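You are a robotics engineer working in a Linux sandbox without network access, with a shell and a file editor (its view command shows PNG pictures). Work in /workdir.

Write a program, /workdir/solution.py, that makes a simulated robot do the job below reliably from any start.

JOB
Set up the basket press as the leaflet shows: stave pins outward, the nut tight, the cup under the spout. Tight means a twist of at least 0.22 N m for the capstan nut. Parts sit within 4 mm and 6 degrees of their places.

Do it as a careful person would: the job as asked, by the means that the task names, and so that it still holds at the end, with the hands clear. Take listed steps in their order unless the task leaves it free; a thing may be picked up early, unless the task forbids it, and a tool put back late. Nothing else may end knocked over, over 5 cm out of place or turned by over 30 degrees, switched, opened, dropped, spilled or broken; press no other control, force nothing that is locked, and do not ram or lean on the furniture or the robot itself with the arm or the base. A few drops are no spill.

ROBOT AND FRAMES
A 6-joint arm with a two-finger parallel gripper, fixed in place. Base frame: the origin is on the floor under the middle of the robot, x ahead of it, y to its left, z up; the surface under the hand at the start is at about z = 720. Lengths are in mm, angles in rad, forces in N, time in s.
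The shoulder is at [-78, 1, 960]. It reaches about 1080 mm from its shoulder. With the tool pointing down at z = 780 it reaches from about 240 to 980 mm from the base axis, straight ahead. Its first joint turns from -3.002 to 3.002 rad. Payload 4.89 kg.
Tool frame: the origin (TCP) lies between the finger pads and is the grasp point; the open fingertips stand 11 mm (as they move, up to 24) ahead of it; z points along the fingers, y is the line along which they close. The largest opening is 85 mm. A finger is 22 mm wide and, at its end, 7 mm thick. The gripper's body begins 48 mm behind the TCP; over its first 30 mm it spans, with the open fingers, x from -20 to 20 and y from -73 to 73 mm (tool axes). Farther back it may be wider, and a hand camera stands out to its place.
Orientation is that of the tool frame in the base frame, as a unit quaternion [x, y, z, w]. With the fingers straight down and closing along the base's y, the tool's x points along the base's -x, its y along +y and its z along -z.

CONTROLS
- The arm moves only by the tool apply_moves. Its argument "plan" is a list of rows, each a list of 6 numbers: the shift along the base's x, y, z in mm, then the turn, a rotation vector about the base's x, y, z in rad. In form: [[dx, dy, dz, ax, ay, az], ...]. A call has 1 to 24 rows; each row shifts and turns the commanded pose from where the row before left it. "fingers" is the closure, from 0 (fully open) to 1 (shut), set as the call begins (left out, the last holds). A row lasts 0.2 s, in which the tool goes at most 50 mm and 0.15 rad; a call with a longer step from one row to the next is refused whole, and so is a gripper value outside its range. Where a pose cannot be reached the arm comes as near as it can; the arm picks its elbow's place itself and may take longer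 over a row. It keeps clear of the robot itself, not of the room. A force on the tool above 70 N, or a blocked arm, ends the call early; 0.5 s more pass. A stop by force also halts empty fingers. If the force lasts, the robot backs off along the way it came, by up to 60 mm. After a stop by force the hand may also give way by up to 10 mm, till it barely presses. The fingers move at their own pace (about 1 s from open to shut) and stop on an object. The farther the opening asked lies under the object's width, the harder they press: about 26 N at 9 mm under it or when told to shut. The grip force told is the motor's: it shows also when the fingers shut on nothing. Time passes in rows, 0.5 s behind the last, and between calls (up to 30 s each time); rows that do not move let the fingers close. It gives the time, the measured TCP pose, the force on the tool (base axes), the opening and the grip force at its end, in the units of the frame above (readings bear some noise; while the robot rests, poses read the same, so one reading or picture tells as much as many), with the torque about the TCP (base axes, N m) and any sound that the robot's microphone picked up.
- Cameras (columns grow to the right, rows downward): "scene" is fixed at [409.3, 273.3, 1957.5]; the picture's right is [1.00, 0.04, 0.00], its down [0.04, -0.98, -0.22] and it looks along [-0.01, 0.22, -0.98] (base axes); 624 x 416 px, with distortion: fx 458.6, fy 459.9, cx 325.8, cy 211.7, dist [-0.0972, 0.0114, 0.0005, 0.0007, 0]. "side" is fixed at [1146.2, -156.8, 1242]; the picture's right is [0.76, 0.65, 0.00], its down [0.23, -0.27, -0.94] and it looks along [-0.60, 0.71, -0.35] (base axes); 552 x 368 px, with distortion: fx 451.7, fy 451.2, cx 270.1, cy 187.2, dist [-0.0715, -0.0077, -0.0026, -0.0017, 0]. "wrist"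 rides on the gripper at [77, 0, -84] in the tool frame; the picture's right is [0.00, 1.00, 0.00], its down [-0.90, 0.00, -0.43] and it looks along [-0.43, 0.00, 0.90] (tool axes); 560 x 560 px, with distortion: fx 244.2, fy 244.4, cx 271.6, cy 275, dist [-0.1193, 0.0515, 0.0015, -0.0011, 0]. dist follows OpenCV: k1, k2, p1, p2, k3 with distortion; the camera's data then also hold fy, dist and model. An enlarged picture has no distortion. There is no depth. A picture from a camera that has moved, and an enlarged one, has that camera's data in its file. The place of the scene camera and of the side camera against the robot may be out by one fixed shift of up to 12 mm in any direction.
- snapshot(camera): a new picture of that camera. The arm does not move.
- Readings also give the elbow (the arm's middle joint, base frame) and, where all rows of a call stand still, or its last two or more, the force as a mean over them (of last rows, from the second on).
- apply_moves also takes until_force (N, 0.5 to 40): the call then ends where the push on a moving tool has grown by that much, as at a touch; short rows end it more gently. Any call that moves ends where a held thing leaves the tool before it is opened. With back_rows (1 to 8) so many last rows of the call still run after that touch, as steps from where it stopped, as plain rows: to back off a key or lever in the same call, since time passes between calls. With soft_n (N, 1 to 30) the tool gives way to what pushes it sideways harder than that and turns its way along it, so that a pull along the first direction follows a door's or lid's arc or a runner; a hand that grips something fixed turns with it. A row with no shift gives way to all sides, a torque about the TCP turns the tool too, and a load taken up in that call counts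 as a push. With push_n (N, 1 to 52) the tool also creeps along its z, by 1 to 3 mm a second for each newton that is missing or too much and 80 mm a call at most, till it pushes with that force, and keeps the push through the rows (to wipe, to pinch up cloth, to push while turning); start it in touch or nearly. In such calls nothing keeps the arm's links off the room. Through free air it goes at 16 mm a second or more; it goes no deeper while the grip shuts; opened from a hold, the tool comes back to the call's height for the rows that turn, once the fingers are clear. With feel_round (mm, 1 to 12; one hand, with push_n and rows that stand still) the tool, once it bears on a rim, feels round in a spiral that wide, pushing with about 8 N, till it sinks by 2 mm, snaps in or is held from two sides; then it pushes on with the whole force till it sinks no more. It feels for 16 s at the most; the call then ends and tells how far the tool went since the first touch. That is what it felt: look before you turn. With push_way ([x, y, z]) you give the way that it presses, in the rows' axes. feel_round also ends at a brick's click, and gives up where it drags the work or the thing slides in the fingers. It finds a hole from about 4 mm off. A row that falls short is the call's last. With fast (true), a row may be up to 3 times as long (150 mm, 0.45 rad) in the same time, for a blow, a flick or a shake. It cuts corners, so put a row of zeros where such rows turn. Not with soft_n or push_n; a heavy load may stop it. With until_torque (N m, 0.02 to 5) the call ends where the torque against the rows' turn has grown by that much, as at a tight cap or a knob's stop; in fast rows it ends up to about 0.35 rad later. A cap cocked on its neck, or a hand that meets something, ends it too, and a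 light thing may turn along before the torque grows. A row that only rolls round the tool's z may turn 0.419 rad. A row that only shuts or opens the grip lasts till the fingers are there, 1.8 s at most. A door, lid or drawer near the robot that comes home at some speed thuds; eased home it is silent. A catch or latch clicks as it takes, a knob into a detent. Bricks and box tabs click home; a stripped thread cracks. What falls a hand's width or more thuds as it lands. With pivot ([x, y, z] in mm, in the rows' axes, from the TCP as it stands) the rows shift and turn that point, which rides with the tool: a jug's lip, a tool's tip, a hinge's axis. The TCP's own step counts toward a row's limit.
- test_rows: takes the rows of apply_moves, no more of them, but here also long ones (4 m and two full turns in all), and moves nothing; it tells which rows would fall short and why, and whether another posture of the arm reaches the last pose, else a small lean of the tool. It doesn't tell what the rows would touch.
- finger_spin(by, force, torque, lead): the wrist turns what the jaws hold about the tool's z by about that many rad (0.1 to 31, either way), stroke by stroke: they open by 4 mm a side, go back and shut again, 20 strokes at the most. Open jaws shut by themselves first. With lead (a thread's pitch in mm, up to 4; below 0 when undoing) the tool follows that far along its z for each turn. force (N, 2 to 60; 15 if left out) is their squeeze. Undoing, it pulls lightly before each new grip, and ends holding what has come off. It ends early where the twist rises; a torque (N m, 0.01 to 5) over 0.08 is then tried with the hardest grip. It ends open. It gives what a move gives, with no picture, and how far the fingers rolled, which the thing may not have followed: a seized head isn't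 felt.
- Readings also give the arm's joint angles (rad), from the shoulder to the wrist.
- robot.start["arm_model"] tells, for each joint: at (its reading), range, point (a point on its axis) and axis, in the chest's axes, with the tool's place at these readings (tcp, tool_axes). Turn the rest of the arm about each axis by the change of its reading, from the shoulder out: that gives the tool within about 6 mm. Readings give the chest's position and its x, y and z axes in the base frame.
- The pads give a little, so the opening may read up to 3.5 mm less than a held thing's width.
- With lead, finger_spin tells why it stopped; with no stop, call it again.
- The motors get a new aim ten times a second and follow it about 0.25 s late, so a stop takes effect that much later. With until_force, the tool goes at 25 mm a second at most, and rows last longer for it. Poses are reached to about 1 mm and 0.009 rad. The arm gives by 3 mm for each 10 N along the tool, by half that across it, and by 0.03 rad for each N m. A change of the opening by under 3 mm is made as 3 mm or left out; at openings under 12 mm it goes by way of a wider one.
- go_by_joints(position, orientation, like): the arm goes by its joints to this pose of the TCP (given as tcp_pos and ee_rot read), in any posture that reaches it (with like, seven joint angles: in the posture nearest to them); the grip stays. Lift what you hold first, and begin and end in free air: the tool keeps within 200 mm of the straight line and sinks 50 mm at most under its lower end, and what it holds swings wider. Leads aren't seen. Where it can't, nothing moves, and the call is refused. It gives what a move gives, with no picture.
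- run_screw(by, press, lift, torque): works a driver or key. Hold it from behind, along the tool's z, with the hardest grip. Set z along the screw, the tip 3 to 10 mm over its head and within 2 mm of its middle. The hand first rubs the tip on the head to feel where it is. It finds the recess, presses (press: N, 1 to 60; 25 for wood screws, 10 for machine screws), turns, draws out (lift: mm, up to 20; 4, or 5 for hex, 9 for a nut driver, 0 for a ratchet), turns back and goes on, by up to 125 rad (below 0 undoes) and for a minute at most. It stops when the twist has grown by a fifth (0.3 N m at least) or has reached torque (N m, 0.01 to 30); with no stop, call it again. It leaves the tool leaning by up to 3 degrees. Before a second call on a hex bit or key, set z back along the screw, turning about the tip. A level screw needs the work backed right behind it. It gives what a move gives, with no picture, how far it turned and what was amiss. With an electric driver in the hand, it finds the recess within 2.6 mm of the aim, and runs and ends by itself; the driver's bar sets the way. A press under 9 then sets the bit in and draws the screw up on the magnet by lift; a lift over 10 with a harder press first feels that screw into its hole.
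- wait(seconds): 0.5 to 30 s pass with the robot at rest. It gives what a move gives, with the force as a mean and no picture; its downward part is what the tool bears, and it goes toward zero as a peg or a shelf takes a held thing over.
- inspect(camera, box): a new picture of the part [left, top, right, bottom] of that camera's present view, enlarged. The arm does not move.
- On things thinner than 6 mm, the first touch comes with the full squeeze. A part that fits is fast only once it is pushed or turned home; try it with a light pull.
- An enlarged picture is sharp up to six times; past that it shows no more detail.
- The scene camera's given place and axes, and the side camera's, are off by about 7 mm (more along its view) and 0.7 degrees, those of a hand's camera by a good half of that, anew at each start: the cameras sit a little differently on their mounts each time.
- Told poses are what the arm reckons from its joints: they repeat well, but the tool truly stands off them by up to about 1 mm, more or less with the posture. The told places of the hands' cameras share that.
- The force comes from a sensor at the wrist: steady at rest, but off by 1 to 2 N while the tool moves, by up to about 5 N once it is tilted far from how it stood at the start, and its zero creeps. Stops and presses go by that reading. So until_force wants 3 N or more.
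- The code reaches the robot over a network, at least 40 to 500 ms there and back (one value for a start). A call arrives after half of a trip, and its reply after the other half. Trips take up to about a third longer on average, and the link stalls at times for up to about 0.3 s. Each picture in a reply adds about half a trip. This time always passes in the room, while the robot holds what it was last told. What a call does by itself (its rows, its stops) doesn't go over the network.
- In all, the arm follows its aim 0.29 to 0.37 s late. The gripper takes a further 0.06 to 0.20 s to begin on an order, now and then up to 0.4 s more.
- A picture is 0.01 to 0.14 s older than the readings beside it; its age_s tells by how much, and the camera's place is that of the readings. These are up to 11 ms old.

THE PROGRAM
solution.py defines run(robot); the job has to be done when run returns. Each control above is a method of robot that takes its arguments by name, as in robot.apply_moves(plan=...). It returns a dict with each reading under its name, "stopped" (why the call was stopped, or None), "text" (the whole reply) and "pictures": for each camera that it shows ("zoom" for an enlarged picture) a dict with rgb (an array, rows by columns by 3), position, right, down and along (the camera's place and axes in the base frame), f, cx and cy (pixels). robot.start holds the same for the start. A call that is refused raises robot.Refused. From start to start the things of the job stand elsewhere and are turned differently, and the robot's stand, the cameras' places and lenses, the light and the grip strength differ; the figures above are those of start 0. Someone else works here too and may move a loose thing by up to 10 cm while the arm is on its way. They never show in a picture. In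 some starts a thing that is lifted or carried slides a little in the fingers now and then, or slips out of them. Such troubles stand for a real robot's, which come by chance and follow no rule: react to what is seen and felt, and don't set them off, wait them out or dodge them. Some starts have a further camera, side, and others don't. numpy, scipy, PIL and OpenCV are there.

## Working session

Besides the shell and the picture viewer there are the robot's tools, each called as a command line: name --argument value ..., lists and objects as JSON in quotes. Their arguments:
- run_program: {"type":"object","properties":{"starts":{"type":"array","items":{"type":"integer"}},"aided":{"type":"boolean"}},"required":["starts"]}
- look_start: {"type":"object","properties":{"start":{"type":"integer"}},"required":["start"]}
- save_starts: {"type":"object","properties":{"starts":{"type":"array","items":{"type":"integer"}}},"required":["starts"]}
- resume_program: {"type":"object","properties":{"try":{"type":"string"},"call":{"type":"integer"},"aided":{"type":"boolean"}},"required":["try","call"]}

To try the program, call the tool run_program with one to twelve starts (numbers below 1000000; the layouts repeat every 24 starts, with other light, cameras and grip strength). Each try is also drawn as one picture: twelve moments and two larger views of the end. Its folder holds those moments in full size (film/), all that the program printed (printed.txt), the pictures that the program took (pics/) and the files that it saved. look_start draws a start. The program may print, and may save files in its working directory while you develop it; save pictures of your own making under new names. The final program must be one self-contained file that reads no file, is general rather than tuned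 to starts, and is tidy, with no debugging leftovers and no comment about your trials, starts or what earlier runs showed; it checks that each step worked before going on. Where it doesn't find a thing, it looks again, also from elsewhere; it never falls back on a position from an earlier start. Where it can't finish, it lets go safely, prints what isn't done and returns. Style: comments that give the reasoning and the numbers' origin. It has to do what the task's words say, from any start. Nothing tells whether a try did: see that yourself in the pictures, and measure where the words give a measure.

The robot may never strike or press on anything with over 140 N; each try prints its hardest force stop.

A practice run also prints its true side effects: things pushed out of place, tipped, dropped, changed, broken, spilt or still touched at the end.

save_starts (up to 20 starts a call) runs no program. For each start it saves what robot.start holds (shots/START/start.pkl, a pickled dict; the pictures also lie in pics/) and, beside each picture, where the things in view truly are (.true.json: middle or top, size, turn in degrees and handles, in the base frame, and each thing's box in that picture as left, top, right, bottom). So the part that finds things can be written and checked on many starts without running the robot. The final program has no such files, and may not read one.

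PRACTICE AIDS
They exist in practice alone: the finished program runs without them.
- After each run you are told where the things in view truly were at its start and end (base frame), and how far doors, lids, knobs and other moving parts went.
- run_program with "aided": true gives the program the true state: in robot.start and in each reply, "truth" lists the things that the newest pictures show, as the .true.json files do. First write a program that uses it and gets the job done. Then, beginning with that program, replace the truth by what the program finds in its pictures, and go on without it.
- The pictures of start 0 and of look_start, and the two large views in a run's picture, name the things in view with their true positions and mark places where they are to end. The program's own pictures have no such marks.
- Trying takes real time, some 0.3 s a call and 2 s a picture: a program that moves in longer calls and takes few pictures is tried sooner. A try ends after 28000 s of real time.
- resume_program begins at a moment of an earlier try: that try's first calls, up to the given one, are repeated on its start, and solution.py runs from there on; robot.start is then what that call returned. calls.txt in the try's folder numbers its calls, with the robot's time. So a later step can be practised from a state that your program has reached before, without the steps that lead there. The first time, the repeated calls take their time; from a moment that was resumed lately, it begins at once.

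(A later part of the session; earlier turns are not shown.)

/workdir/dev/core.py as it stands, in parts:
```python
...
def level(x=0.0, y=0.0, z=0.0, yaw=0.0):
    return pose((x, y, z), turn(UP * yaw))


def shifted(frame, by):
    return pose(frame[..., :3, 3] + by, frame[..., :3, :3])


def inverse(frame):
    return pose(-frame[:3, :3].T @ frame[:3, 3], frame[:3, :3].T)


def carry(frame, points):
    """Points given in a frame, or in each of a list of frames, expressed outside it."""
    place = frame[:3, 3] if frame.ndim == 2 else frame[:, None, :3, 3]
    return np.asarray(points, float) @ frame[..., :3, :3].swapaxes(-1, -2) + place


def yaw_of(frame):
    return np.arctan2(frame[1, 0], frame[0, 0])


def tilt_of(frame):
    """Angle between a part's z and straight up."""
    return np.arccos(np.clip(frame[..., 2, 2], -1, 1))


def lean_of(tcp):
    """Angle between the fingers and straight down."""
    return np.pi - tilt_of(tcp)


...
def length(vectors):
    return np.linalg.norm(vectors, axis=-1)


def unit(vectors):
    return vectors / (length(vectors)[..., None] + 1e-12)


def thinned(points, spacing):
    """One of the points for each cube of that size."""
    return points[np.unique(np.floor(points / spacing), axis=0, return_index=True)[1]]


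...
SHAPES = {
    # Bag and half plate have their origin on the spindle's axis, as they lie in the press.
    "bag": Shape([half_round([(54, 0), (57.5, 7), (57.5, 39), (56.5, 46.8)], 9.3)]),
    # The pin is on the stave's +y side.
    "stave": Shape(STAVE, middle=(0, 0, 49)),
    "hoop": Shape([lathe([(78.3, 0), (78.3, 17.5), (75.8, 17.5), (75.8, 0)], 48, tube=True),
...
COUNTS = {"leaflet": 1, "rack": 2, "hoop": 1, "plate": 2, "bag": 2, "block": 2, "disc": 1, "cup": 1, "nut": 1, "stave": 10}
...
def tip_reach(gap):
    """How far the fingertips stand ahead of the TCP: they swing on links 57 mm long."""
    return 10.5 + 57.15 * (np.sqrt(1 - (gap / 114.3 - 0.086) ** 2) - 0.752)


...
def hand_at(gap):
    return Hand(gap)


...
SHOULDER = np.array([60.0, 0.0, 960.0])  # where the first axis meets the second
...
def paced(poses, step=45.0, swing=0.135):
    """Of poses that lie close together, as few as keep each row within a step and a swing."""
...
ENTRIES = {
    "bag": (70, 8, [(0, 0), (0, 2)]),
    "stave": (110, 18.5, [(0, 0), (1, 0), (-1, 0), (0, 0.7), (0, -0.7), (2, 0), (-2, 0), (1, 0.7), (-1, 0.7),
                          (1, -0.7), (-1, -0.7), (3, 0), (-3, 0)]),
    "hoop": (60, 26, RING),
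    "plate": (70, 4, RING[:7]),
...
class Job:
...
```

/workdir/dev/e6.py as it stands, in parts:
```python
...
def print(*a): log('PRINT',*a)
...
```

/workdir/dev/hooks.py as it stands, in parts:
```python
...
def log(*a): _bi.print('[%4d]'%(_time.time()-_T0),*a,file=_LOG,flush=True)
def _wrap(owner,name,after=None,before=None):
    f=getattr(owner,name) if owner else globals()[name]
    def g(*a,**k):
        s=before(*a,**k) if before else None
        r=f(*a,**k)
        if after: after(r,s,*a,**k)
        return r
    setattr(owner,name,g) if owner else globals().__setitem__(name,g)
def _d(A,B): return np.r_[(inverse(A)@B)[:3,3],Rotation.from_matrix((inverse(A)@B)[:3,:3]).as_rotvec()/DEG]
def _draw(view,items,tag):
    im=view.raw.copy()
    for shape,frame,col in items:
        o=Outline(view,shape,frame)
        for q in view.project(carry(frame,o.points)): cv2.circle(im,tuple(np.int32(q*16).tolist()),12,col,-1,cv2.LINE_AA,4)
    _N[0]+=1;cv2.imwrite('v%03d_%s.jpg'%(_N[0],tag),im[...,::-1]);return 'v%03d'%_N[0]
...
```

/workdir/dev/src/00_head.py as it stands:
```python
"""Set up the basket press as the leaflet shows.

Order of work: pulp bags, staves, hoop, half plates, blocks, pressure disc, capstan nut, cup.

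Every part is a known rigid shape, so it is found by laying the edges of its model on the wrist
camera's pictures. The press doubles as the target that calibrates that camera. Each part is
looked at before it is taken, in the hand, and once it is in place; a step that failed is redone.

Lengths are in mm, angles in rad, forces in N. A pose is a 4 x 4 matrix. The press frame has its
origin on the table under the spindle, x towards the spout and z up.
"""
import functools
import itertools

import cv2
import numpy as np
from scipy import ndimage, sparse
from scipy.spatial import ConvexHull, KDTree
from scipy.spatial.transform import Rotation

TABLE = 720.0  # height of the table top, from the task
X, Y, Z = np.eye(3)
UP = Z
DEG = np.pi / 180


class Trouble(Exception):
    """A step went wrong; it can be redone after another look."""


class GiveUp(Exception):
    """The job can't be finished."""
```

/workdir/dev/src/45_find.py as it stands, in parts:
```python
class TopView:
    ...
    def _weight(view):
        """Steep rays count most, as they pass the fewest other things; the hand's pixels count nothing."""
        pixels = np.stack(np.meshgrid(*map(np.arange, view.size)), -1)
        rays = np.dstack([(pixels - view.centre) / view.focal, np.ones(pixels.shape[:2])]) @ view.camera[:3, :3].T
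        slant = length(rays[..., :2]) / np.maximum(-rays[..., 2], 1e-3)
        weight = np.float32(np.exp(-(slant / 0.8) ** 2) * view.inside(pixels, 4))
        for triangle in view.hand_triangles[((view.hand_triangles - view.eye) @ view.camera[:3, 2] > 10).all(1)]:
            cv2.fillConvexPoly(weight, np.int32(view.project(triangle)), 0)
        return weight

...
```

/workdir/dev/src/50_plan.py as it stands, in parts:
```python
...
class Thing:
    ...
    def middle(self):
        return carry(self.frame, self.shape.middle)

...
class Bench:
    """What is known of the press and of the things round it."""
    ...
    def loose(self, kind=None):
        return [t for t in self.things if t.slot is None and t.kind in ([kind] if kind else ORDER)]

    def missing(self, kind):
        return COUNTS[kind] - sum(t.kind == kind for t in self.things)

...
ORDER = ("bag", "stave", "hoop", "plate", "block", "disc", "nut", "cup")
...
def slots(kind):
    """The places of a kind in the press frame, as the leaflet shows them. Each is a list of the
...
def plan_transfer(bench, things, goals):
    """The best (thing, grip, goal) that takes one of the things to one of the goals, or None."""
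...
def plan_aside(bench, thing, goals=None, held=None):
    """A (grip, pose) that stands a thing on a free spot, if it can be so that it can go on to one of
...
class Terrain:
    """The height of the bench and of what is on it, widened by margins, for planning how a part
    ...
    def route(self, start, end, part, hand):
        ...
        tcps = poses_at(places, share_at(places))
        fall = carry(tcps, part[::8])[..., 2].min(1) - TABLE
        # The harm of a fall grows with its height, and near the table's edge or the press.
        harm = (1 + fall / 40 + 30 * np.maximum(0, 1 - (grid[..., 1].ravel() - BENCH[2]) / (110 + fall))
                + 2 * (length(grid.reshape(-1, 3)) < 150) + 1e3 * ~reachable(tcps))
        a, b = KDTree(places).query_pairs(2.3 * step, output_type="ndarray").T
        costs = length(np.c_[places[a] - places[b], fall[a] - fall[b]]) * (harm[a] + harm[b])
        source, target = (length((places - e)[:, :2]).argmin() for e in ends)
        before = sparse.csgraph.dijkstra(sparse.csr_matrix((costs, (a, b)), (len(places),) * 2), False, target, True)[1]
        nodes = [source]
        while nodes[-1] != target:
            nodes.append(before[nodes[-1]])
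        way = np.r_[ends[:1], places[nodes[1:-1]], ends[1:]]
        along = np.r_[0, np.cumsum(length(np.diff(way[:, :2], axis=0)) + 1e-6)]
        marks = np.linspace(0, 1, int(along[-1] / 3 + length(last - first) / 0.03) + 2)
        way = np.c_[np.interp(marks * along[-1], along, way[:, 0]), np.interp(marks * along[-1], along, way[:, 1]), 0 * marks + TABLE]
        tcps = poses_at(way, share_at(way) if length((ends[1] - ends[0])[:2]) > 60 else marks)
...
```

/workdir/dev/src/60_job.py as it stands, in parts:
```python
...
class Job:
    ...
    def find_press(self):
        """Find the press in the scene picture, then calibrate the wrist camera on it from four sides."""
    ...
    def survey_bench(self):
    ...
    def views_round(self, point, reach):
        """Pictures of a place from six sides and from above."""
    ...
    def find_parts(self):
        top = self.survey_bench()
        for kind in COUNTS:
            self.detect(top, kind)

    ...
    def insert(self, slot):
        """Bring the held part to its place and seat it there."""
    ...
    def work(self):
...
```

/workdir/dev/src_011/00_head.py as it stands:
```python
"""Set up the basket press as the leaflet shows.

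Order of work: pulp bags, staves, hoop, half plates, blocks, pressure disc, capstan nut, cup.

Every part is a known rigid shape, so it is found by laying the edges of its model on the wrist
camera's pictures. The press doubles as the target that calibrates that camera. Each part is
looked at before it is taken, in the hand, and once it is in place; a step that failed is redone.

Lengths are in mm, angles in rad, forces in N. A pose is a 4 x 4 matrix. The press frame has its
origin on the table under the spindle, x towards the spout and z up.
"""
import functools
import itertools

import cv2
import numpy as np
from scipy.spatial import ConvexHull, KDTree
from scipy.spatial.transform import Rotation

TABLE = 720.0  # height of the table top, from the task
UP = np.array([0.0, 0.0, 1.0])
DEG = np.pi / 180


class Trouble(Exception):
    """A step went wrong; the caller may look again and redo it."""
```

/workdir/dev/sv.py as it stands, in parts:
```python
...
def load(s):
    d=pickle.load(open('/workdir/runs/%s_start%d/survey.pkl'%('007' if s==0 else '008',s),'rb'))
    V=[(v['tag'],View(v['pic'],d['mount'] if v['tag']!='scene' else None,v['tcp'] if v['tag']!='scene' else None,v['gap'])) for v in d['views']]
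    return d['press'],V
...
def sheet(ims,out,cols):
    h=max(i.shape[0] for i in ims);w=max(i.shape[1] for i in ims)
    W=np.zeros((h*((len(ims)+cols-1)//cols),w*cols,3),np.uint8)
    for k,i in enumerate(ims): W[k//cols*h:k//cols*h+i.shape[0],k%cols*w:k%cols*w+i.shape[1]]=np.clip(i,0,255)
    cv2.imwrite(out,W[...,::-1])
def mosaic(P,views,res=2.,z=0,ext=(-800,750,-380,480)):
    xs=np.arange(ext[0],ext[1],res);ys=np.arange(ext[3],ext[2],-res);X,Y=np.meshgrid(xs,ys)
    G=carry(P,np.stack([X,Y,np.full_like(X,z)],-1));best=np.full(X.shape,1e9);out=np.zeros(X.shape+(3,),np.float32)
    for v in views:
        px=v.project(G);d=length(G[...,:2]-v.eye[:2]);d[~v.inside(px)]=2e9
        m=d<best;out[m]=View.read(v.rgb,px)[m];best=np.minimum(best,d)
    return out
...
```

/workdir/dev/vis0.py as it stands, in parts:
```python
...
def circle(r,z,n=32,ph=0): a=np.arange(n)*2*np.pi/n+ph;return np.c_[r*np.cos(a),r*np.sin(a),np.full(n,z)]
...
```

```bash
cd /workdir/dev; cat build.py hooks.py e6.py e7.py t8.py sv.py
```

```text
import sys,glob,pickle
import numpy as np
src=''.join(open(f).read() for f in sorted(glob.glob('/workdir/dev/src/*.py')))
open('/workdir/dev/core.py','w').write(src)
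def plain(v):
    if isinstance(v,np.ndarray): return v.tolist()
    if isinstance(v,dict): return {k:plain(x) for k,x in v.items()}
    if isinstance(v,(list,tuple)): return [plain(x) for x in v]
    if isinstance(v,np.generic): return v.item()
    return v
for f in sys.argv[1:]:
    if f.endswith('.pkl'):
        st=plain(pickle.load(open(f,'rb')));print('call',st['call']);src+='\n\n_STATE=%r\n'%st
    elif '=' in f: src+='\n'+f+'\n'
    else: src+='\n\n'+open('/workdir/dev/'+f).read()
open('/workdir/solution.py','w').write(src.rstrip('\n')+'\n')
import pickle as _pk, time as _time, builtins as _bi, traceback as _tb
np.set_printoptions(suppress=True,precision=2,linewidth=220)
_LOG=open('log.txt','a');_T0=_time.time();_JOB=[None];_N=[0]
def log(*a): _bi.print('[%4d]'%(_time.time()-_T0),*a,file=_LOG,flush=True)
def _wrap(owner,name,after=None,before=None):
    f=getattr(owner,name) if owner else globals()[name]
    def g(*a,**k):
        s=before(*a,**k) if before else None
        r=f(*a,**k)
        if after: after(r,s,*a,**k)
        return r
    setattr(owner,name,g) if owner else globals().__setitem__(name,g)
def _d(A,B): return np.r_[(inverse(A)@B)[:3,3],Rotation.from_matrix((inverse(A)@B)[:3,:3]).as_rotvec()/DEG]
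def _draw(view,items,tag):
    im=view.raw.copy()
    for shape,frame,col in items:
        o=Outline(view,shape,frame)
        for q in view.project(carry(frame,o.points)): cv2.circle(im,tuple(np.int32(q*16).tolist()),12,col,-1,cv2.LINE_AA,4)
    _N[0]+=1;cv2.imwrite('v%03d_%s.jpg'%(_N[0],tag),im[...,::-1]);return 'v%03d'%_N[0]
_wrap(Job,'__init__',lambda r,s,j,*a:_JOB.__setitem__(0,j))
def _rows(r,s,arm,plan,gap=None,**k):
    if r['stopped'] or k.get('push_n') or k.get('until_torque') or gap is not None or 'sound' in r['text']:
        extra=[l for l in r['text'].split('\n') if l.split(':')[0] not in('t','tcp_pos','ee_rot','force','mean force','torque','finger_gap','grip_force','joint angles','elbow','chest position','chest axes') and not l.startswith('joints allow')]
        log('     rows t=%.0f'%r['t'],len(plan),gap,k,'->',arm.tcp[:3,3],'F',arm.force,'T',arm.torque,'gap',arm.gap,r['grip_force'],' | '.join(extra).replace('the force on the tool changed by as much as was asked; the commanded pose now lies on the row\'s line, as far along as the tool got','touch')[:260])
_wrap(Arm,'rows',_rows)
def _fit(r,s,kind,frame,views,*a,**k):
    if len(views)==1: log('   fit',kind,'moved',_d(frame,r[0]),'score %.2f'%r[1],_draw(views[0],[(SHAPES[kind],r[0],(0,255,0))],kind))
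    elif _DET[0]>1: log('   cand',kind,carry(inverse(_JOB[0].bench.press),carry(r[0],SHAPES[kind].middle)),'score %.2f'%r[1])
_wrap(None,'fit',_fit)
_DET=[0];_LAST=[None];_LK=[]
_wrap(Eyes,'look',lambda r,s,*a,**k:_LAST.__setitem__(0,r))
_wrap(None,'likeness',lambda r,s,k,f,*a:_LK.append((r,f)))
def _cl(r,s,j):
    (a,now),(b,before)=_LK[-2:]
    log('   load','SLIP' if r else 'ok',_d(before,now),'now %.2f before %.2f'%(a,b),'seen-held',_d(j.held,j.seen),_draw(_LAST[0],[(j.load.shape,before,(255,0,0)),(j.load.shape,now,(0,255,0))],'held'))
_wrap(Job,'check_load',_cl)
_wrap(Job,'local_press',lambda r,s,j:log('   press',_d(j.bench.press,r)[:3]))
_wrap(Job,'lower',lambda r,s,j,g:log('   lower %.1f'%r,'F',j.arm.force))
_wrap(Job,'find_press',lambda r,s,j:log('press',r,j.bench.press[:3,3],yaw_of(j.bench.press)))
def _fp(r,s,j):
    _DET[0]=2;log('found',{k:sum(t.kind==k for t in j.bench.things) for k in COUNTS if sum(t.kind==k for t in j.bench.things)!=COUNTS[k]},len(j.bench.things))
    _pk.dump(dict(press=j.bench.press,things=[(t.kind,t.frame) for t in j.bench.things]),open('found.pkl','wb'))
_wrap(Job,'find_parts',_fp)
_wrap(Job,'pick',None,lambda j,t,g:log('PICK',t.kind,carry(inverse(j.bench.press),t.middle),'tilt %.0f'%(-np.arcsin((t.frame@g.local)[2,0])/DEG),'pad',carry(g.local,[0,0,tip_reach(g.width)-10]),'w',g.width,g.wide,'call',_CALLS[0]))
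_wrap(Job,'insert',None,lambda j,s:log('  INSERT',s[:3,3],round(yaw_of(s)/DEG),'call',_CALLS[0]))
_wrap(Job,'set_down',None,lambda j,g:log('  SETDOWN',(inverse(j.bench.press)@g)[:3,3],'call',_CALLS[0]))
_wrap(Job,'search',None,lambda j,k,n:log('SEARCH',k,n))
def _state(j,kind):
    log('STEP',kind,'call',_CALLS[0]);_pk.dump(dict(call=_CALLS[0],press=j.bench.press,mount=j.eyes.mount,blue=j.eyes.blue,things=[(t.kind,t.frame,t.slot) for t in j.bench.things]),open('state_%s.pkl'%kind,'wb'))
_wrap(Job,'do_step',None,_state)
def print(*a): log('PRINT',*a)
_CALLS=[0]
class _Count:
    def __init__(s,r):
        s.r=r;s.start=r.start;s.Refused=r.Refused;s.extra=0
        if 'wrist' not in (r.start.get('pictures') or {}): s.start=dict(r.start,pictures=r.snapshot(camera='wrist')['pictures']);_CALLS[0]+=1
    def __getattr__(s,n):
        f=getattr(s.r,n)
        def g(**k):
            _CALLS[0]+=1;return f(**k)
        return g
def _restore(j,st):
    j.bench=Bench(np.array(st['press']));j.eyes.mount=np.array(st['mount']);j.eyes.blue=np.array(st['blue']);_CALLS[0]+=st['call'];_DET[0]=2
    for k,f,sl in st['things']:
        t=Thing(k,np.array(f));t.slot=None if sl is None else np.array(sl);j.bench.things.append(t)
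def run(robot):
    j=Job(_Count(robot))
    try: j.work();log('DONE')
    except Trouble as e: log('GAVE UP',e)
    except Exception: log(_tb.format_exc())
def run(robot):
    j=Job(_Count(robot));_restore(j,_STATE);a=j.arm;b=j.bench
    try:
        things=b.loose('nut');plan=plan_transfer(b,things,[b.press@s for s in j.open_slots('nut')])
        nut=plan[0];j.pick(*plan[:2]);j.insert(inverse(b.press)@plan[2])
        log('nut at',_d(b.press,nut.frame))
        j.let_go()
        tight=False
        for k in range(9):
            v=j.eyes.look_at(nut.shape,nut.frame,25)
            f=sweep(nut.shape,nut.frame,[v],0,1,np.arange(-90,90,3)*DEG,b.solids(nut))
            f=refine(nut.shape,f,[v],b.solids(nut),(0.5,0.5,5,1e-6,1e-6,0.3))
            log('seen',_d(b.press,f),likeness('nut',f,[v],b.solids(nut)),_draw(v,[(nut.shape,f,(0,255,0))],'nut'));nut.frame=f
            if tight: break
            c=[pose(f[:3,3]*(0,0,1)+b.press[:3,3]*(1,1,0)+UP*(11+tip_reach(32)),tool_axes(yaw_of(f)+h)) for h in (0,np.pi)]
            log('rolls',[joints(t)[2] for t in c],joints(c[0]@level(yaw=0.1))[2])
            g=min((t for t in c if reachable(t)),key=lambda t:joints(t)[2])
            j.check(a.follow(arc(a.tcp,shifted(g,30*UP),0),46));j.check(a.move(shifted(g,5*UP),until_force=5));j.check(a.move(g,until_force=5))
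            a.rows([STILL]*3,0)
            left=2.85-joints(a.tcp)[2]
            while left>0.05:
                st=min(left,0.6);left-=st
                r=a.rows([[0,0,-3.0*st/12/2/np.pi,0,0,-st/12]]*12+[STILL]*2,until_torque=0.15)
                nut.frame=nut.frame@level(z=-3*st/2/np.pi,yaw=-st)
                if r['stopped'] or abs(a.torque[2])>0.15:
                    for i in range(30):
                        r=a.rows([[0,0,0,0,0,-0.01]]*2+[STILL]*2,until_torque=1);log('  roll',joints(a.tcp)[2],a.torque)
                        if abs(a.torque[2])>0.4: tight=True;break
                    if tight: break
            a.rows([STILL]*3,46);a.move(shifted(a.tcp,40*UP),10)
        nut.slot=slots('nut')[0][0]
        j.do_step('cup')
    except Trouble as e: log('GAVE UP',e)
    except Exception: log(_tb.format_exc())
from sv import *
import time
GT=pickle.load(open('gt.pkl','rb'))
for s in map(int,sys.argv[1:]):
    P,V=load(s)
    B=Bench(P);B.things=[Thing(k,T) for k,T in GT[s]]+[Thing('rack',P@level(-280,y)) for y in (-20.3,84.7)]
    out=[];t00=time.time()
    for kind in ORDER:
        free=list(slots(kind))
        while free:
            t0=time.time();goals=[P@T for sl in free for T in sl]
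            r=plan_transfer(B,B.loose(kind),goals)
            if r is None:
                for t in B.loose(kind):
                    r=plan_aside(B,t,goals)
                    if r: out.append('%s aside(r%d tilt%d w%d %.0fs)'%(kind,length(t.middle[:2]-SHOULDER[:2]),lean_of(t.frame@r[0].local)/DEG,r[0].width,time.time()-t0));t.frame=r[1];break
                if r: continue
                t=B.loose(kind)[0];g=goals[0];out.append('%s STUCK r=%d %s %.0fs'%(kind,length(t.middle[:2]-SHOULDER[:2]),carry(inverse(P),t.middle).round(),time.time()-t0))
            else: t,gr,g=r
            t.frame=g;t.slot=1;free=[sl for sl in free if not any(np.allclose(P@T,g) for T in sl)]
    print(s,out,'%.0fs'%(time.time()-t00),flush=True)
import sys,pickle,json
sys.path.insert(0,'/workdir/dev')
from core import *
np.set_printoptions(suppress=True,precision=2,linewidth=200)
STARTS=[0,1,2,3,4,5,6,7,8,9,10,16,17]
def load(s):
    d=pickle.load(open('/workdir/runs/%s_start%d/survey.pkl'%('007' if s==0 else '008',s),'rb'))
    V=[(v['tag'],View(v['pic'],d['mount'] if v['tag']!='scene' else None,v['tcp'] if v['tag']!='scene' else None,v['gap'])) for v in d['views']]
    return d['press'],V
def truth(s):
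    return json.load(open('/workdir/shots/%d/pics/000_scene.true.json'%s))['things']
def sheet(ims,out,cols):
    h=max(i.shape[0] for i in ims);w=max(i.shape[1] for i in ims)
    W=np.zeros((h*((len(ims)+cols-1)//cols),w*cols,3),np.uint8)
    for k,i in enumerate(ims): W[k//cols*h:k//cols*h+i.shape[0],k%cols*w:k%cols*w+i.shape[1]]=np.clip(i,0,255)
    cv2.imwrite(out,W[...,::-1])
def mosaic(P,views,res=2.,z=0,ext=(-800,750,-380,480)):
    xs=np.arange(ext[0],ext[1],res);ys=np.arange(ext[3],ext[2],-res);X,Y=np.meshgrid(xs,ys)
    G=carry(P,np.stack([X,Y,np.full_like(X,z)],-1));best=np.full(X.shape,1e9);out=np.zeros(X.shape+(3,),np.float32)
    for v in views:
        px=v.project(G);d=length(G[...,:2]-v.eye[:2]);d[~v.inside(px)]=2e9
        m=d<best;out[m]=View.read(v.rgb,px)[m];best=np.minimum(best,d)
    return out
if __name__=='__main__':
    ims=[]
    for s in map(int,sys.argv[1:]):
        P,V=load(s);im=mosaic(P,[v for t,v in V if t=='survey'])
        cv2.putText(im,str(s),(5,20),0,.7,(255,255,0),2)
        for x in range(-800,750,100):
            for y in range(-300,480,100): cv2.circle(im,((x+800)//2,(480-y)//2),1,(0,255,0),-1)
        ims.append(im)
    sheet(ims,'/tmp/a.png',2)
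```

```bash
cd /workdir/dev; sed -i 's/^from scipy import ndimage, sparse$/from scipy import ndimage, sparse\nfrom scipy.sparse.csgraph import dijkstra/' src/00_head.py; sed -i 's/sparse.csgraph.dijkstra/dijkstra/' src/50_plan.py
cat > t8.py <<'EOF'
from sv import *
import time
GT=pickle.load(open('gt.pkl','rb'))
DRAW='-d' in sys.argv
for s in [int(a) for a in sys.argv[1:] if a.isdigit()]:
    P,V=load(s)
    B=Bench(P);B.things=[Thing(k,T) for k,T in GT[s]]+[Thing('rack',P@level(-280,y)) for y in (-20.3,84.7)]
    out=[];t00=time.time();im=mosaic(P,[v for t,v in V if t=='survey']) if DRAW else None
    def route(t,gr,g,tag):
        t0=time.time()
        held=inverse(gr.local)
        part=carry(held,np.r_[t.shape.hull,thinned(t.shape.cloud,8.0)])
        w=Terrain(B,t).route(shifted(t.frame@gr.local,8*UP),g@gr.local,part,hand_at(round(gr.width)).skin)
        if w is None: out.append('%s NOROUTE'%tag);return
        w=np.array(w);m=carry(w,[carry(held,t.shape.middle)])[:,0];low=carry(w,part)[...,2].min(1)-TABLE
        if DRAW:
            print(tag,'rows',len(paced(list(w),25)),'low max %.0f mean %.0f'%(low.max(),low.mean()),'lean %.0f %.0f'%(lean_of(w[0])/DEG,lean_of(w[-1])/DEG),'%.1fs'%(time.time()-t0))
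            for q,l in zip(carry(inverse(P),m),low): cv2.circle(im,(int(q[0]+800)//2,int(480-q[1])//2),1,(255,int(255-min(255,l*1.5)),0),-1)
    for kind in ORDER:
        free=list(slots(kind))
        while free:
            t0=time.time();goals=[P@T for sl in free for T in sl]
            r=plan_transfer(B,B.loose(kind),goals)
            if time.time()-t0>8: out.append('%s slow %.0f'%(kind,time.time()-t0))
            if r is None:
                for t in B.loose(kind):
                    r=plan_aside(B,t,goals)
                    if r: out.append('%s aside(r%d tilt%d w%d %.0fs)'%(kind,length(t.middle[:2]-SHOULDER[:2]),lean_of(t.frame@r[0].local)/DEG,r[0].width,time.time()-t0));route(t,r[0],shifted(r[1],20*UP),kind);t.frame=r[1];break
                if r: continue
                t=B.loose(kind)[0];g=goals[0];out.append('%s STUCK r=%d %s %.0fs'%(kind,length(t.middle[:2]-SHOULDER[:2]),carry(inverse(P),t.middle).round(),time.time()-t0))
            else:
                t,gr,g=r
                o,h=ENTRIES[kind][:2]
                route(t,gr,shifted(g,o*unit((carry(g,t.shape.middle)-P[:3,3])*(1,1,0))+h*UP),kind)
            t.frame=g;t.slot=1;free=[sl for sl in free if not any(np.allclose(P@T,g) for T in sl)]
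    print(s,out,'%.0fs'%(time.time()-t00),flush=True)
    if DRAW: sheet([cv2.resize(im,None,fx=1.5,fy=1.5)],'/tmp/a.png',1)
EOF
python3 build.py; python3 t8.py 0 -d
```

```text
bag rows 32 low max 247 mean 118 lean 15 15 0.5s
bag rows 29 low max 216 mean 96 lean 15 15 0.4s
stave rows 38 low max 119 mean 57 lean 22 22 0.4s
stave rows 23 low max 104 mean 37 lean 22 22 0.3s
stave rows 24 low max 104 mean 33 lean 22 22 0.3s
stave rows 23 low max 118 mean 64 lean 22 22 0.3s
stave rows 18 low max 98 mean 59 lean 22 22 0.3s
stave rows 13 low max 98 mean 38 lean 22 22 0.3s
stave rows 21 low max 98 mean 38 lean 22 22 0.3s
stave rows 9 low max 98 mean 36 lean 22 22 0.3s
stave rows 14 low max 98 mean 32 lean 23 23 0.3s
stave rows 19 low max 39 mean 26 lean 0 0 0.4s
stave rows 37 low max 98 mean 29 lean 22 22 0.4s
hoop rows 30 low max 249 mean 122 lean 15 15 0.4s
plate rows 29 low max 190 mean 73 lean 15 15 0.4s
plate rows 45 low max 258 mean 109 lean 15 15 0.4s
block rows 41 low max 210 mean 100 lean 8 7 0.4s
block rows 34 low max 210 mean 80 lean 0 0 0.3s
disc rows 24 low max 256 mean 113 lean 0 0 0.3s
nut rows 29 low max 256 mean 98 lean 0 0 0.4s
cup rows 9 low max 33 mean 32 lean 23 22 0.4s
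0 ['stave aside(r854 tilt0 w34 1s)', 'block slow 9', 'block slow 10'] 63s
```

View /tmp/a.png

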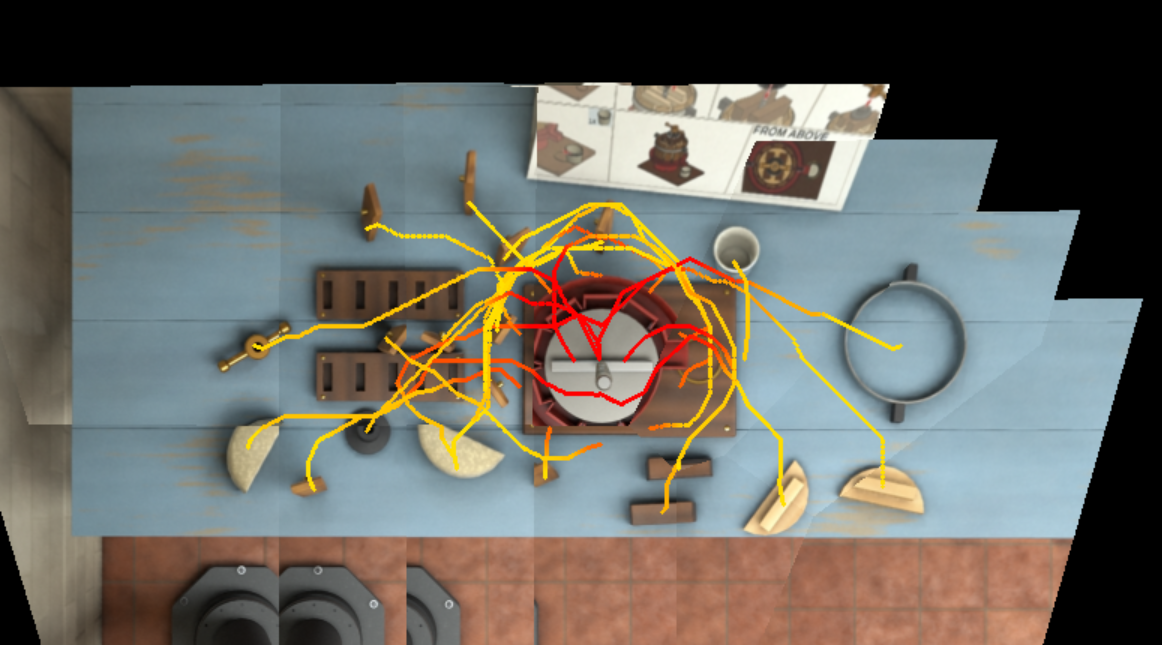

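```bash
cd /workdir/dev; cat > e6.py <<'EOF'
_wrap(Job,'__init__',lambda r,s,j,*a:_JOB.__setitem__(0,j))
def _rows(r,s,arm,plan,gap=None,**k):
    r=arm.reply
    extra=[l for l in r['text'].split('\n') if l.split(':')[0] not in('t','tcp_pos','ee_rot','force','mean force','torque','finger_gap','grip_force','joint angles','elbow','chest position','chest axes') and not l.startswith('joints allow') and l.strip()]
    if r['stopped'] or k.get('push_n') or k.get('until_torque') or gap==0 or 'sound' in r['text'] or 'leant' in r['text']:
        log('     rows t=%.0f'%r['t'],len(plan),gap,k,'->',carry(inverse(_JOB[0].bench.press),arm.tcp[:3,3]) if _JOB[0].bench else arm.tcp[:3,3],'F',arm.force,'T',np.round(arm.torque,3).tolist(),'gap',arm.gap,' | '.join(extra).replace('the force on the tool changed by as much as was asked; the commanded pose now lies on the row\'s line, as far along as the tool got','touch')[:260])
_wrap(Arm,'rows',_rows)
def _P(p): return carry(inverse(_JOB[0].bench.press),p)
def _fit(r,s,kind,frame,views,*a,**k):
    if len(views)==1: log('   fit',kind,'moved',_d(frame,r[0]),'score %.2f'%r[1],_draw(views[0],[(SHAPES[kind],r[0],(0,255,0))],kind))
    elif _DET[0]>1: log('   cand',kind,_P(carry(r[0],SHAPES[kind].middle)),'score %.2f'%r[1])
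_wrap(None,'fit',_fit)
_DET=[0];_LAST=[None]
_wrap(Eyes,'look',lambda r,s,*a,**k:_LAST.__setitem__(0,r))
def _cl(r,s,j):
    d=_d(s,j.held);t=j.arm.tcp
    log('   load','SLID' if length(d[:3])>1.2 else 'ok',d,_draw(_LAST[0],[(j.load.shape,t@j.seen,(0,255,0))],'held'))
_wrap(Job,'check_load',_cl,lambda j:j.held)
_wrap(Job,'local_press',lambda r,s,j:log('   press',_d(j.bench.press,r)[:3]))
_wrap(Job,'lower',lambda r,s,j,*a:log('   lower %.1f'%r,'F',j.arm.force))
_wrap(Job,'find_press',lambda r,s,j:log('press',r,j.bench.press[:3,3],yaw_of(j.bench.press)))
def _fp(r,s,j):
    _DET[0]=2;log('found',{k:sum(t.kind==k for t in j.bench.things) for k in COUNTS if j.bench.missing(k)},len(j.bench.things))
_wrap(Job,'find_parts',_fp)
_wrap(Job,'pick',None,lambda j,t,g:log('PICK',t.kind,_P(t.middle),'tilt %.0f lean %.0f'%(tilt_of(t.frame)/DEG,lean_of(t.frame@g.local)/DEG),'pad',carry(g.local,[0,0,tip_reach(g.width)-10]),'w',g.width,g.wide,'call',_CALLS[0]))
_wrap(Job,'insert',None,lambda j,s:log('  INSERT',s[:3,3],round(yaw_of(s)/DEG),'call',_CALLS[0]))
_wrap(Job,'set_down',None,lambda j,g:log('  SETDOWN',(inverse(j.bench.press)@g)[:3,3],'tilt %.0f'%(tilt_of(g)/DEG),'call',_CALLS[0]))
_wrap(Job,'stroke',lambda r,s,j,nut,pace:log('   stroke',r,_d(j.bench.press,nut.frame)))
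_wrap(Terrain,'route',lambda r,s,*a:r is None and log('   NOROUTE'))
def _save(j,name):
    _pk.dump(dict(call=_CALLS[0],press=j.bench.press,mount=j.eyes.mount,blue=j.eyes.blue,doubts=j.doubts,things=[(t.kind,t.frame,t.slot) for t in j.bench.things]),open('state_%s.pkl'%name,'wb'))
def _state(j,kind):
    log('STEP',kind,'call',_CALLS[0],'t',j.arm.reply['t']);_save(j,'%04d_%s'%(_CALLS[0],kind))
_wrap(Job,'advance',None,_state)
def _review(j,point):
    log('REVIEW',_P(point),'call',_CALLS[0]);d=j.doubts;j.doubts=d+[point];_save(j,'%04d_review'%_CALLS[0]);j.doubts=d
_wrap(Job,'review',None,_review)
_wrap(Job,'search',None,lambda j,*a:(log('SEARCH','call',_CALLS[0]),_save(j,'%04d_search'%_CALLS[0])))
def _dump(j,views,name):
    for v in views: v.__dict__.pop('rgb',None)
    _pk.dump(dict(press=j.bench.press,things=[(t.kind,t.frame,t.slot) for t in j.bench.things],views=[{k:x for k,x in v.__dict__.items() if k not in('rgb','hue','grain','hand_triangles')} for v in views]),open(name,'wb'))
def print(*a): log('PRINT',*a)
_CALLS=[0]
class _Count:
    def __init__(s,r):
        s.r=r;s.start=r.start;s.Refused=r.Refused;s.extra=0
        if 'wrist' not in (r.start.get('pictures') or {}): s.start=dict(r.start,pictures=r.snapshot(camera='wrist')['pictures']);_CALLS[0]+=1
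    def __getattr__(s,n):
        f=getattr(s.r,n)
        def g(**k):
            _CALLS[0]+=1;return f(**k)
        return g
def _restore(j,st):
    j.bench=Bench(np.array(st['press']));j.eyes.mount=np.array(st['mount']);j.eyes.blue=np.array(st['blue']);_CALLS[0]+=st['call'];_DET[0]=2
    j.doubts=[np.array(p) for p in st.get('doubts',[])]
    for k,f,sl in st['things']:
        t=Thing(k,np.array(f));t.slot=None if sl is None else np.array(sl);j.bench.things.append(t)
def run(robot):
    j=Job(_Count(robot))
    try:
        if '_STATE' in globals(): _restore(j,_STATE)
        else: j.find_press();j.find_parts()
        j.work();log('DONE')
    except GiveUp as e: log('GAVE UP',e)
    except Exception: log(_tb.format_exc())
EOF
cat > e8.py <<'EOF'
def _collect(j,point):
    _review(j,point)
    point=point*(1,1,0)+(TABLE+20)*UP
    _dump(j,j.views_round(point,170),'round_%04d.pkl'%_CALLS[0])
    _dump(j,j.survey_bench().views,'survey_%04d.pkl'%_CALLS[0])
    raise GiveUp('collected')
Job.review=_collect
EOF
python3 build.py hooks.py e6.py e8.py; python3 -c "
import sys;sys.path.insert(0,'/workdir');import os;os.chdir('/tmp');import solution"
```

```text
(no output)
```

run_program --starts '[0,1,2,3,4,5]'

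```text
start 0: the program ran to its end; ended at 6 s after 2 calls; force stops 0; side effects: none; picture: runs/014_start0/film.png
truly, at the start (base frame, mm): press stave middle [252.0, 820.0, 769.0], turned 85.0 degrees; press stave middle [357.0, 455.0, 769.0], turned 23.0 degrees; press stave middle [286.0, 585.0, 769.0], turned -53.0 degrees; press stave middle [115.0, 783.0, 769.0], turned 106.0 degrees; press stave middle [430.0, 769.0, 769.0], turned 69.0 degrees; press stave middle [48.0, 440.0, 769.0], turned 17.0 degrees; press stave middle [289.0, 652.0, 769.0], turned 57.0 degrees; press stave middle [302.0, 748.0, 769.0], turned 33.0 degrees; press stave middle [222.0, 639.0, 769.0], turned -25.0 degrees; press stave middle [142.0, 640.0, 769.0], turned 53.0 degrees; steel hoop middle [831.0, 629.0, 729.0], turned 85.0 degrees; pulp bag middle [-39.0, 493.0, 745.0], turned 61.0 degrees; half plate middle [675.0, 417.0, 734.0], turned -126.0 degrees; pressing block middle [514.0, 406.0, 735.0], turned 93.0 degrees; pulp bag middle [236.0, 480.0, 745.0], turned 154.0 degrees; half plate middle [808.0, 442.0, 734.0], turned -12.0 degrees
truly, at the end (base frame, mm): press stave middle [252.0, 820.0, 769.0], turned 85.0 degrees; press stave middle [357.0, 455.0, 769.0], turned 23.0 degrees; press stave middle [286.0, 585.0, 769.0], turned -53.0 degrees; press stave middle [115.0, 783.0, 769.0], turned 106.0 degrees; press stave middle [430.0, 769.0, 769.0], turned 69.0 degrees; press stave middle [48.0, 440.0, 769.0], turned 17.0 degrees; press stave middle [289.0, 652.0, 769.0], turned 57.0 degrees; press stave middle [302.0, 748.0, 769.0], turned 33.0 degrees; press stave middle [222.0, 639.0, 769.0], turned -25.0 degrees; press stave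 middle [142.0, 640.0, 769.0], turned 53.0 degrees; steel hoop middle [831.0, 629.0, 729.0], turned 85.0 degrees; pulp bag middle [-39.0, 493.0, 745.0], turned 61.0 degrees; half plate middle [675.0, 417.0, 734.0], turned -126.0 degrees; pressing block middle [514.0, 406.0, 735.0], turned 93.0 degrees; pulp bag middle [236.0, 480.0, 745.0], turned 154.0 degrees; half plate middle [808.0, 442.0, 734.0], turned -12.0 degrees

start 1: the program ran to its end; ended at 6 s after 2 calls; force stops 0; side effects: none; picture: runs/014_start1/film.png
truly, at the start (base frame, mm): press stave middle [89.0, 603.0, 769.0], turned -135.0 degrees; press stave middle [-210.0, 740.0, 769.0], turned -179.0 degrees; press stave middle [336.0, 867.0, 769.0], turned -129.0 degrees; press stave middle [-48.0, 587.0, 769.0], turned -82.0 degrees; press stave middle [225.0, 501.0, 769.0], turned -5.0 degrees; press stave middle [-162.0, 879.0, 769.0], turned -11.0 degrees; press stave middle [-202.0, 675.0, 769.0], turned -44.0 degrees; press stave middle [142.0, 896.0, 769.0], turned -141.0 degrees; press stave middle [183.0, 629.0, 769.0], turned -4.0 degrees; press stave middle [474.0, 877.0, 769.0], turned -179.0 degrees; steel hoop middle [740.0, 730.0, 729.0], turned 178.0 degrees; pulp bag middle [181.0, 716.0, 745.0], turned -92.0 degrees; half plate middle [568.0, 544.0, 734.0], turned 166.0 degrees; pressing block middle [54.0, 513.0, 735.0], turned -113.0 degrees; pulp bag middle [239.0, 564.0, 745.0], turned 170.0 degrees; half plate middle [776.0, 574.0, 734.0], turned -7.0 degrees
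truly, at the end (base frame, mm): press stave middle [89.0, 603.0, 769.0], turned -135.0 degrees; press stave middle [-210.0, 740.0, 769.0], turned -179.0 degrees; press stave middle [336.0, 867.0, 769.0], turned -129.0 degrees; press stave middle [-48.0, 587.0, 769.0], turned -82.0 degrees; press stave middle [225.0, 501.0, 769.0], turned -5.0 degrees; press stave middle [-162.0, 879.0, 769.0], turned -11.0 degrees; press stave middle [-202.0, 675.0, 769.0], turned -44.0 degrees; press stave middle [142.0, 896.0, 769.0], turned -141.0 degrees; press stave middle [183.0, 629.0, 769.0], turned -4.0 degrees; press stave middle [474.0, 877.0, 769.0], turned -179.0 degrees; steel hoop middle [740.0, 730.0, 729.0], turned 178.0 degrees; pulp bag middle [181.0, 716.0, 745.0], turned -92.0 degrees; half plate middle [568.0, 544.0, 734.0], turned 166.0 degrees; pressing block middle [54.0, 513.0, 735.0], turned -113.0 degrees; pulp bag middle [239.0, 564.0, 745.0], turned 170.0 degrees; half plate middle [776.0, 574.0, 734.0], turned -7.0 degrees

start 2: the program ran to its end; ended at 5 s after 2 calls; force stops 0; side effects: none; picture: runs/014_start2/film.png
truly, at the start (base frame, mm): press stave middle [641.0, 273.0, 769.0], turned -10.0 degrees; press stave middle [491.0, 202.0, 769.0], turned 119.0 degrees; press stave middle [846.0, 458.0, 769.0], turned -105.0 degrees; press stave middle [743.0, 103.0, 769.0], turned -148.0 degrees; press stave middle [834.0, 15.0, 769.0], turned 132.0 degrees; press stave middle [889.0, 472.0, 769.0], turned 96.0 degrees; press stave middle [882.0, 130.0, 769.0], turned -22.0 degrees; press stave middle [572.0, 395.0, 769.0], turned -166.0 degrees; press stave middle [856.0, -40.0, 769.0], turned -120.0 degrees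; press stave middle [519.0, 107.0, 769.0], turned 9.0 degrees; steel hoop middle [918.0, -391.0, 729.0], turned -85.0 degrees; pulp bag middle [588.0, 486.0, 745.0], turned -100.0 degrees; half plate middle [746.0, -413.0, 734.0], turned -85.0 degrees; pressing block middle [614.0, 124.0, 735.0], turned 90.0 degrees; pulp bag middle [565.0, 220.0, 745.0], turned 101.0 degrees; half plate middle [608.0, -336.0, 734.0], turned 64.0 degrees
truly, at the end (base frame, mm): press stave middle [641.0, 273.0, 769.0], turned -10.0 degrees; press stave middle [491.0, 202.0, 769.0], turned 119.0 degrees; press stave middle [846.0, 458.0, 769.0], turned -105.0 degrees; press stave middle [743.0, 103.0, 769.0], turned -148.0 degrees; press stave middle [834.0, 15.0, 769.0], turned 132.0 degrees; press stave middle [889.0, 472.0, 769.0], turned 96.0 degrees; press stave middle [882.0, 130.0, 769.0], turned -22.0 degrees; press stave middle [572.0, 395.0, 769.0], turned -166.0 degrees; press stave middle [856.0, -40.0, 769.0], turned -120.0 degrees; press stave middle [519.0, 107.0, 769.0], turned 9.0 degrees; steel hoop middle [918.0, -391.0, 729.0], turned -85.0 degrees; pulp bag middle [588.0, 486.0, 745.0], turned -100.0 degrees; half plate middle [746.0, -413.0, 734.0], turned -85.0 degrees; pressing block middle [614.0, 124.0, 735.0], turned 90.0 degrees; pulp bag middle [565.0, 220.0, 745.0], turned 101.0 degrees; half plate middle [608.0, -336.0, 734.0], turned 64.0 degrees

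start 3: the program ran to its end; ended at 6 s after 2 calls; force stops 0; side effects: none; picture: runs/014_start3/film.png
truly, at the start (base frame, mm): press stave middle [438.0, 362.0, 769.0], turned -51.0 degrees; press stave middle [514.0, 41.0, 769.0], turned -39.0 degrees; press stave middle [570.0, 169.0, 769.0], turned 147.0 degrees; press stave middle [726.0, 229.0, 769.0], turned -57.0 degrees; press stave middle [824.0, 251.0, 769.0], turned -25.0 degrees; press stave middle [612.0, 136.0, 769.0], turned 160.0 degrees; press stave middle [629.0, 505.0, 769.0], turned 146.0 degrees; press stave middle [810.0, 339.0, 769.0], turned 159.0 degrees; press stave middle [394.0, 422.0, 769.0], turned 30.0 degrees; press stave middle [748.0, 299.0, 769.0], turned -100.0 degrees; steel hoop middle [1036.0, -90.0, 729.0], turned 126.0 degrees; pulp bag middle [411.0, 262.0, 745.0], turned 65.0 degrees; half plate middle [814.0, -173.0, 734.0], turned -39.0 degrees; pressing block middle [584.0, 44.0, 735.0], turned -47.0 degrees; pulp bag middle [501.0, 148.0, 745.0], turned -54.0 degrees; half plate middle [953.0, -297.0, 734.0], turned -69.0 degrees
truly, at the end (base frame, mm): press stave middle [438.0, 362.0, 769.0], turned -51.0 degrees; press stave middle [514.0, 41.0, 769.0], turned -39.0 degrees; press stave middle [570.0, 169.0, 769.0], turned 147.0 degrees; press stave middle [726.0, 229.0, 769.0], turned -57.0 degrees; press stave middle [824.0, 251.0, 769.0], turned -25.0 degrees; press stave middle [612.0, 136.0, 769.0], turned 160.0 degrees; press stave middle [629.0, 505.0, 769.0], turned 146.0 degrees; press stave middle [810.0, 339.0, 769.0], turned 159.0 degrees; press stave middle [394.0, 422.0, 769.0], turned 30.0 degrees; press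 stave middle [748.0, 299.0, 769.0], turned -100.0 degrees; steel hoop middle [1036.0, -90.0, 729.0], turned 126.0 degrees; pulp bag middle [411.0, 262.0, 745.0], turned 65.0 degrees; half plate middle [814.0, -173.0, 734.0], turned -39.0 degrees; pressing block middle [584.0, 44.0, 735.0], turned -47.0 degrees; pulp bag middle [501.0, 148.0, 745.0], turned -54.0 degrees; half plate middle [953.0, -297.0, 734.0], turned -69.0 degrees

start 4: the program ran to its end; ended at 6 s after 2 calls; force stops 0; side effects: none; picture: runs/014_start4/film.png
truly, at the start (base frame, mm): press stave middle [1.0, 861.0, 769.0], turned -145.0 degrees; press stave middle [-161.0, 502.0, 769.0], turned 46.0 degrees; press stave middle [-137.0, 754.0, 769.0], turned -176.0 degrees; press stave middle [67.0, 812.0, 769.0], turned 38.0 degrees; press stave middle [213.0, 480.0, 769.0], turned 116.0 degrees; press stave middle [-89.0, 856.0, 769.0], turned -167.0 degrees; press stave middle [-34.0, 563.0, 769.0], turned -63.0 degrees; press stave middle [-102.0, 542.0, 769.0], turned -138.0 degrees; press stave middle [208.0, 825.0, 769.0], turned -123.0 degrees; press stave middle [150.0, 661.0, 769.0], turned -175.0 degrees; steel hoop middle [711.0, 807.0, 729.0], turned 40.0 degrees; pulp bag middle [6.0, 486.0, 745.0], turned -10.0 degrees; half plate middle [512.0, 509.0, 734.0], turned 72.0 degrees; pressing block middle [125.0, 483.0, 735.0], turned 153.0 degrees; pulp bag middle [269.0, 503.0, 745.0], turned -90.0 degrees; half plate middle [773.0, 618.0, 734.0], turned -179.0 degrees
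truly, at the end (base frame, mm): press stave middle [1.0, 861.0, 769.0], turned -145.0 degrees; press stave middle [-161.0, 502.0, 769.0], turned 46.0 degrees; press stave middle [-137.0, 754.0, 769.0], turned -176.0 degrees; press stave middle [67.0, 812.0, 769.0], turned 38.0 degrees; press stave middle [213.0, 480.0, 769.0], turned 116.0 degrees; press stave middle [-89.0, 856.0, 769.0], turned -167.0 degrees; press stave middle [-34.0, 563.0, 769.0], turned -63.0 degrees; press stave middle [-102.0, 542.0, 769.0], turned -138.0 degrees; press stave middle [208.0, 825.0, 769.0], turned -123.0 degrees; press stave middle [150.0, 661.0, 769.0], turned -175.0 degrees; steel hoop middle [711.0, 807.0, 729.0], turned 40.0 degrees; pulp bag middle [6.0, 486.0, 745.0], turned -10.0 degrees; half plate middle [512.0, 509.0, 734.0], turned 72.0 degrees; pressing block middle [125.0, 483.0, 735.0], turned 153.0 degrees; pulp bag middle [269.0, 503.0, 745.0], turned -90.0 degrees; half plate middle [773.0, 618.0, 734.0], turned -179.0 degrees

start 5: the program ran to its end; ended at 7 s after 2 calls; force stops 0; side effects: none; picture: runs/014_start5/film.png
truly, at the start (base frame, mm): press stave middle [200.0, 458.0, 769.0], turned 168.0 degrees; press stave middle [431.0, 628.0, 769.0], turned -149.0 degrees; press stave middle [135.0, 541.0, 769.0], turned 89.0 degrees; press stave middle [455.0, 194.0, 769.0], turned 138.0 degrees; press stave middle [377.0, 337.0, 769.0], turned -151.0 degrees; press stave middle [527.0, 383.0, 769.0], turned -101.0 degrees; press stave middle [378.0, 600.0, 769.0], turned 156.0 degrees; press stave middle [322.0, 607.0, 769.0], turned -139.0 degrees; press stave middle [541.0, 606.0, 769.0], turned 141.0 degrees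; press stave middle [687.0, 380.0, 769.0], turned -15.0 degrees; steel hoop middle [977.0, 68.0, 729.0], turned -179.0 degrees; pulp bag middle [288.0, 378.0, 745.0], turned 70.0 degrees; half plate middle [653.0, -43.0, 734.0], turned 175.0 degrees; pressing block middle [511.0, 137.0, 735.0], turned -111.0 degrees; pulp bag middle [429.0, 279.0, 745.0], turned -130.0 degrees; half plate middle [782.0, -124.0, 734.0], turned 6.0 degrees
truly, at the end (base frame, mm): press stave middle [200.0, 458.0, 769.0], turned 168.0 degrees; press stave middle [431.0, 628.0, 769.0], turned -149.0 degrees; press stave middle [135.0, 541.0, 769.0], turned 89.0 degrees; press stave middle [455.0, 194.0, 769.0], turned 138.0 degrees; press stave middle [377.0, 337.0, 769.0], turned -151.0 degrees; press stave middle [527.0, 383.0, 769.0], turned -101.0 degrees; press stave middle [378.0, 600.0, 769.0], turned 156.0 degrees; press stave middle [322.0, 607.0, 769.0], turned -139.0 degrees; press stave middle [541.0, 606.0, 769.0], turned 141.0 degrees; press stave middle [687.0, 380.0, 769.0], turned -15.0 degrees; steel hoop middle [977.0, 68.0, 729.0], turned -179.0 degrees; pulp bag middle [288.0, 378.0, 745.0], turned 70.0 degrees; half plate middle [653.0, -43.0, 734.0], turned 175.0 degrees; pressing block middle [511.0, 137.0, 735.0], turned -111.0 degrees; pulp bag middle [429.0, 279.0, 745.0], turned -130.0 degrees; half plate middle [782.0, -124.0, 734.0], turned 6.0 degrees
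```

```bash
cd /workdir; cat runs/014_start0/log.txt
```

```text
[   5] Traceback (most recent call last):
  File "solution.py", line 1805, in run
    else: j.find_press();j.find_parts()
          ~~~~~~~~~~~~^^
  File "solution.py", line 1725, in g
    r=f(*a,**k)
  File "solution.py", line 1391, in find_press
    self.travel(within_reach(pose(eye - axes @ CAMERA[:3, 3], axes)))
    ~~~~~~~~~~~^^^^^^^^^^^^^^^^^^^^^^^^^^^^^^^^^^^^^^^^^^^^^^^^^^^^^^
  File "solution.py", line 1375, in travel
    self.check(self.arm.follow(arc(self.arm.tcp, goal, SAFE + under), gap))
               ~~~~~~~~~~~~~~~^^^^^^^^^^^^^^^^^^^^^^^^^^^^^^^^^^^^^^^^^^^^
  File "solution.py", line 455, in follow
    stopped, gap = self.rows(plan, gap, **options), None
                   ~~~~~~~~~^^^^^^^^^^^^^^^^^^^^^^
  File "solution.py", line 1725, in g
    r=f(*a,**k)
  File "solution.py", line 1726, in g
    if after: after(r,s,*a,**k)
              ~~~~~^^^^^^^^^^^^
  File "solution.py", line 1738, in _rows
    if r['stopped'] or k.get('push_n') or k.get('until_torque') or gap is not None or 'sound' in r['text']:
       ~^^^^^^^^^^^
TypeError: 'NoneType' object is not subscriptable
```

```bash
cd /workdir/dev; cat hooks.py | tail -8 | cut -c1-150; head -16 hooks.py > h && mv h hooks.py; tail -3 hooks.py | cut -c1-150; python3 build.py hooks.py e6.py e8.py; pip list 2>/dev/null | grep -i -E "flake|lint|mujoco|numba|bullet"
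```

```text
        for q in view.project(carry(frame,o.points)): cv2.circle(im,tuple(np.int32(q*16).tolist()),12,col,-1,cv2.LINE_AA,4)
    _N[0]+=1;cv2.imwrite('v%03d_%s.jpg'%(_N[0],tag),im[...,::-1]);return 'v%03d'%_N[0]
_wrap(Job,'__init__',lambda r,s,j,*a:_JOB.__setitem__(0,j))
def _rows(r,s,arm,plan,gap=None,**k):
    if r['stopped'] or k.get('push_n') or k.get('until_torque') or gap is not None or 'sound' in r['text']:
        extra=[l for l in r['text'].split('\n') if l.split(':')[0] not in('t','tcp_pos','ee_rot','force','mean force','torque','finger_gap','grip_forc
        log('     rows t=%.0f'%r['t'],len(plan),gap,k,'->',arm.tcp[:3,3],'F',arm.force,'T',arm.torque,'gap',arm.gap,r['grip_force'],' | '.join(extra).
_wrap(Arm,'rows',_rows)
def _draw(view,items,tag):
    im=view.raw.copy()
    for shape,frame,col in items:
```

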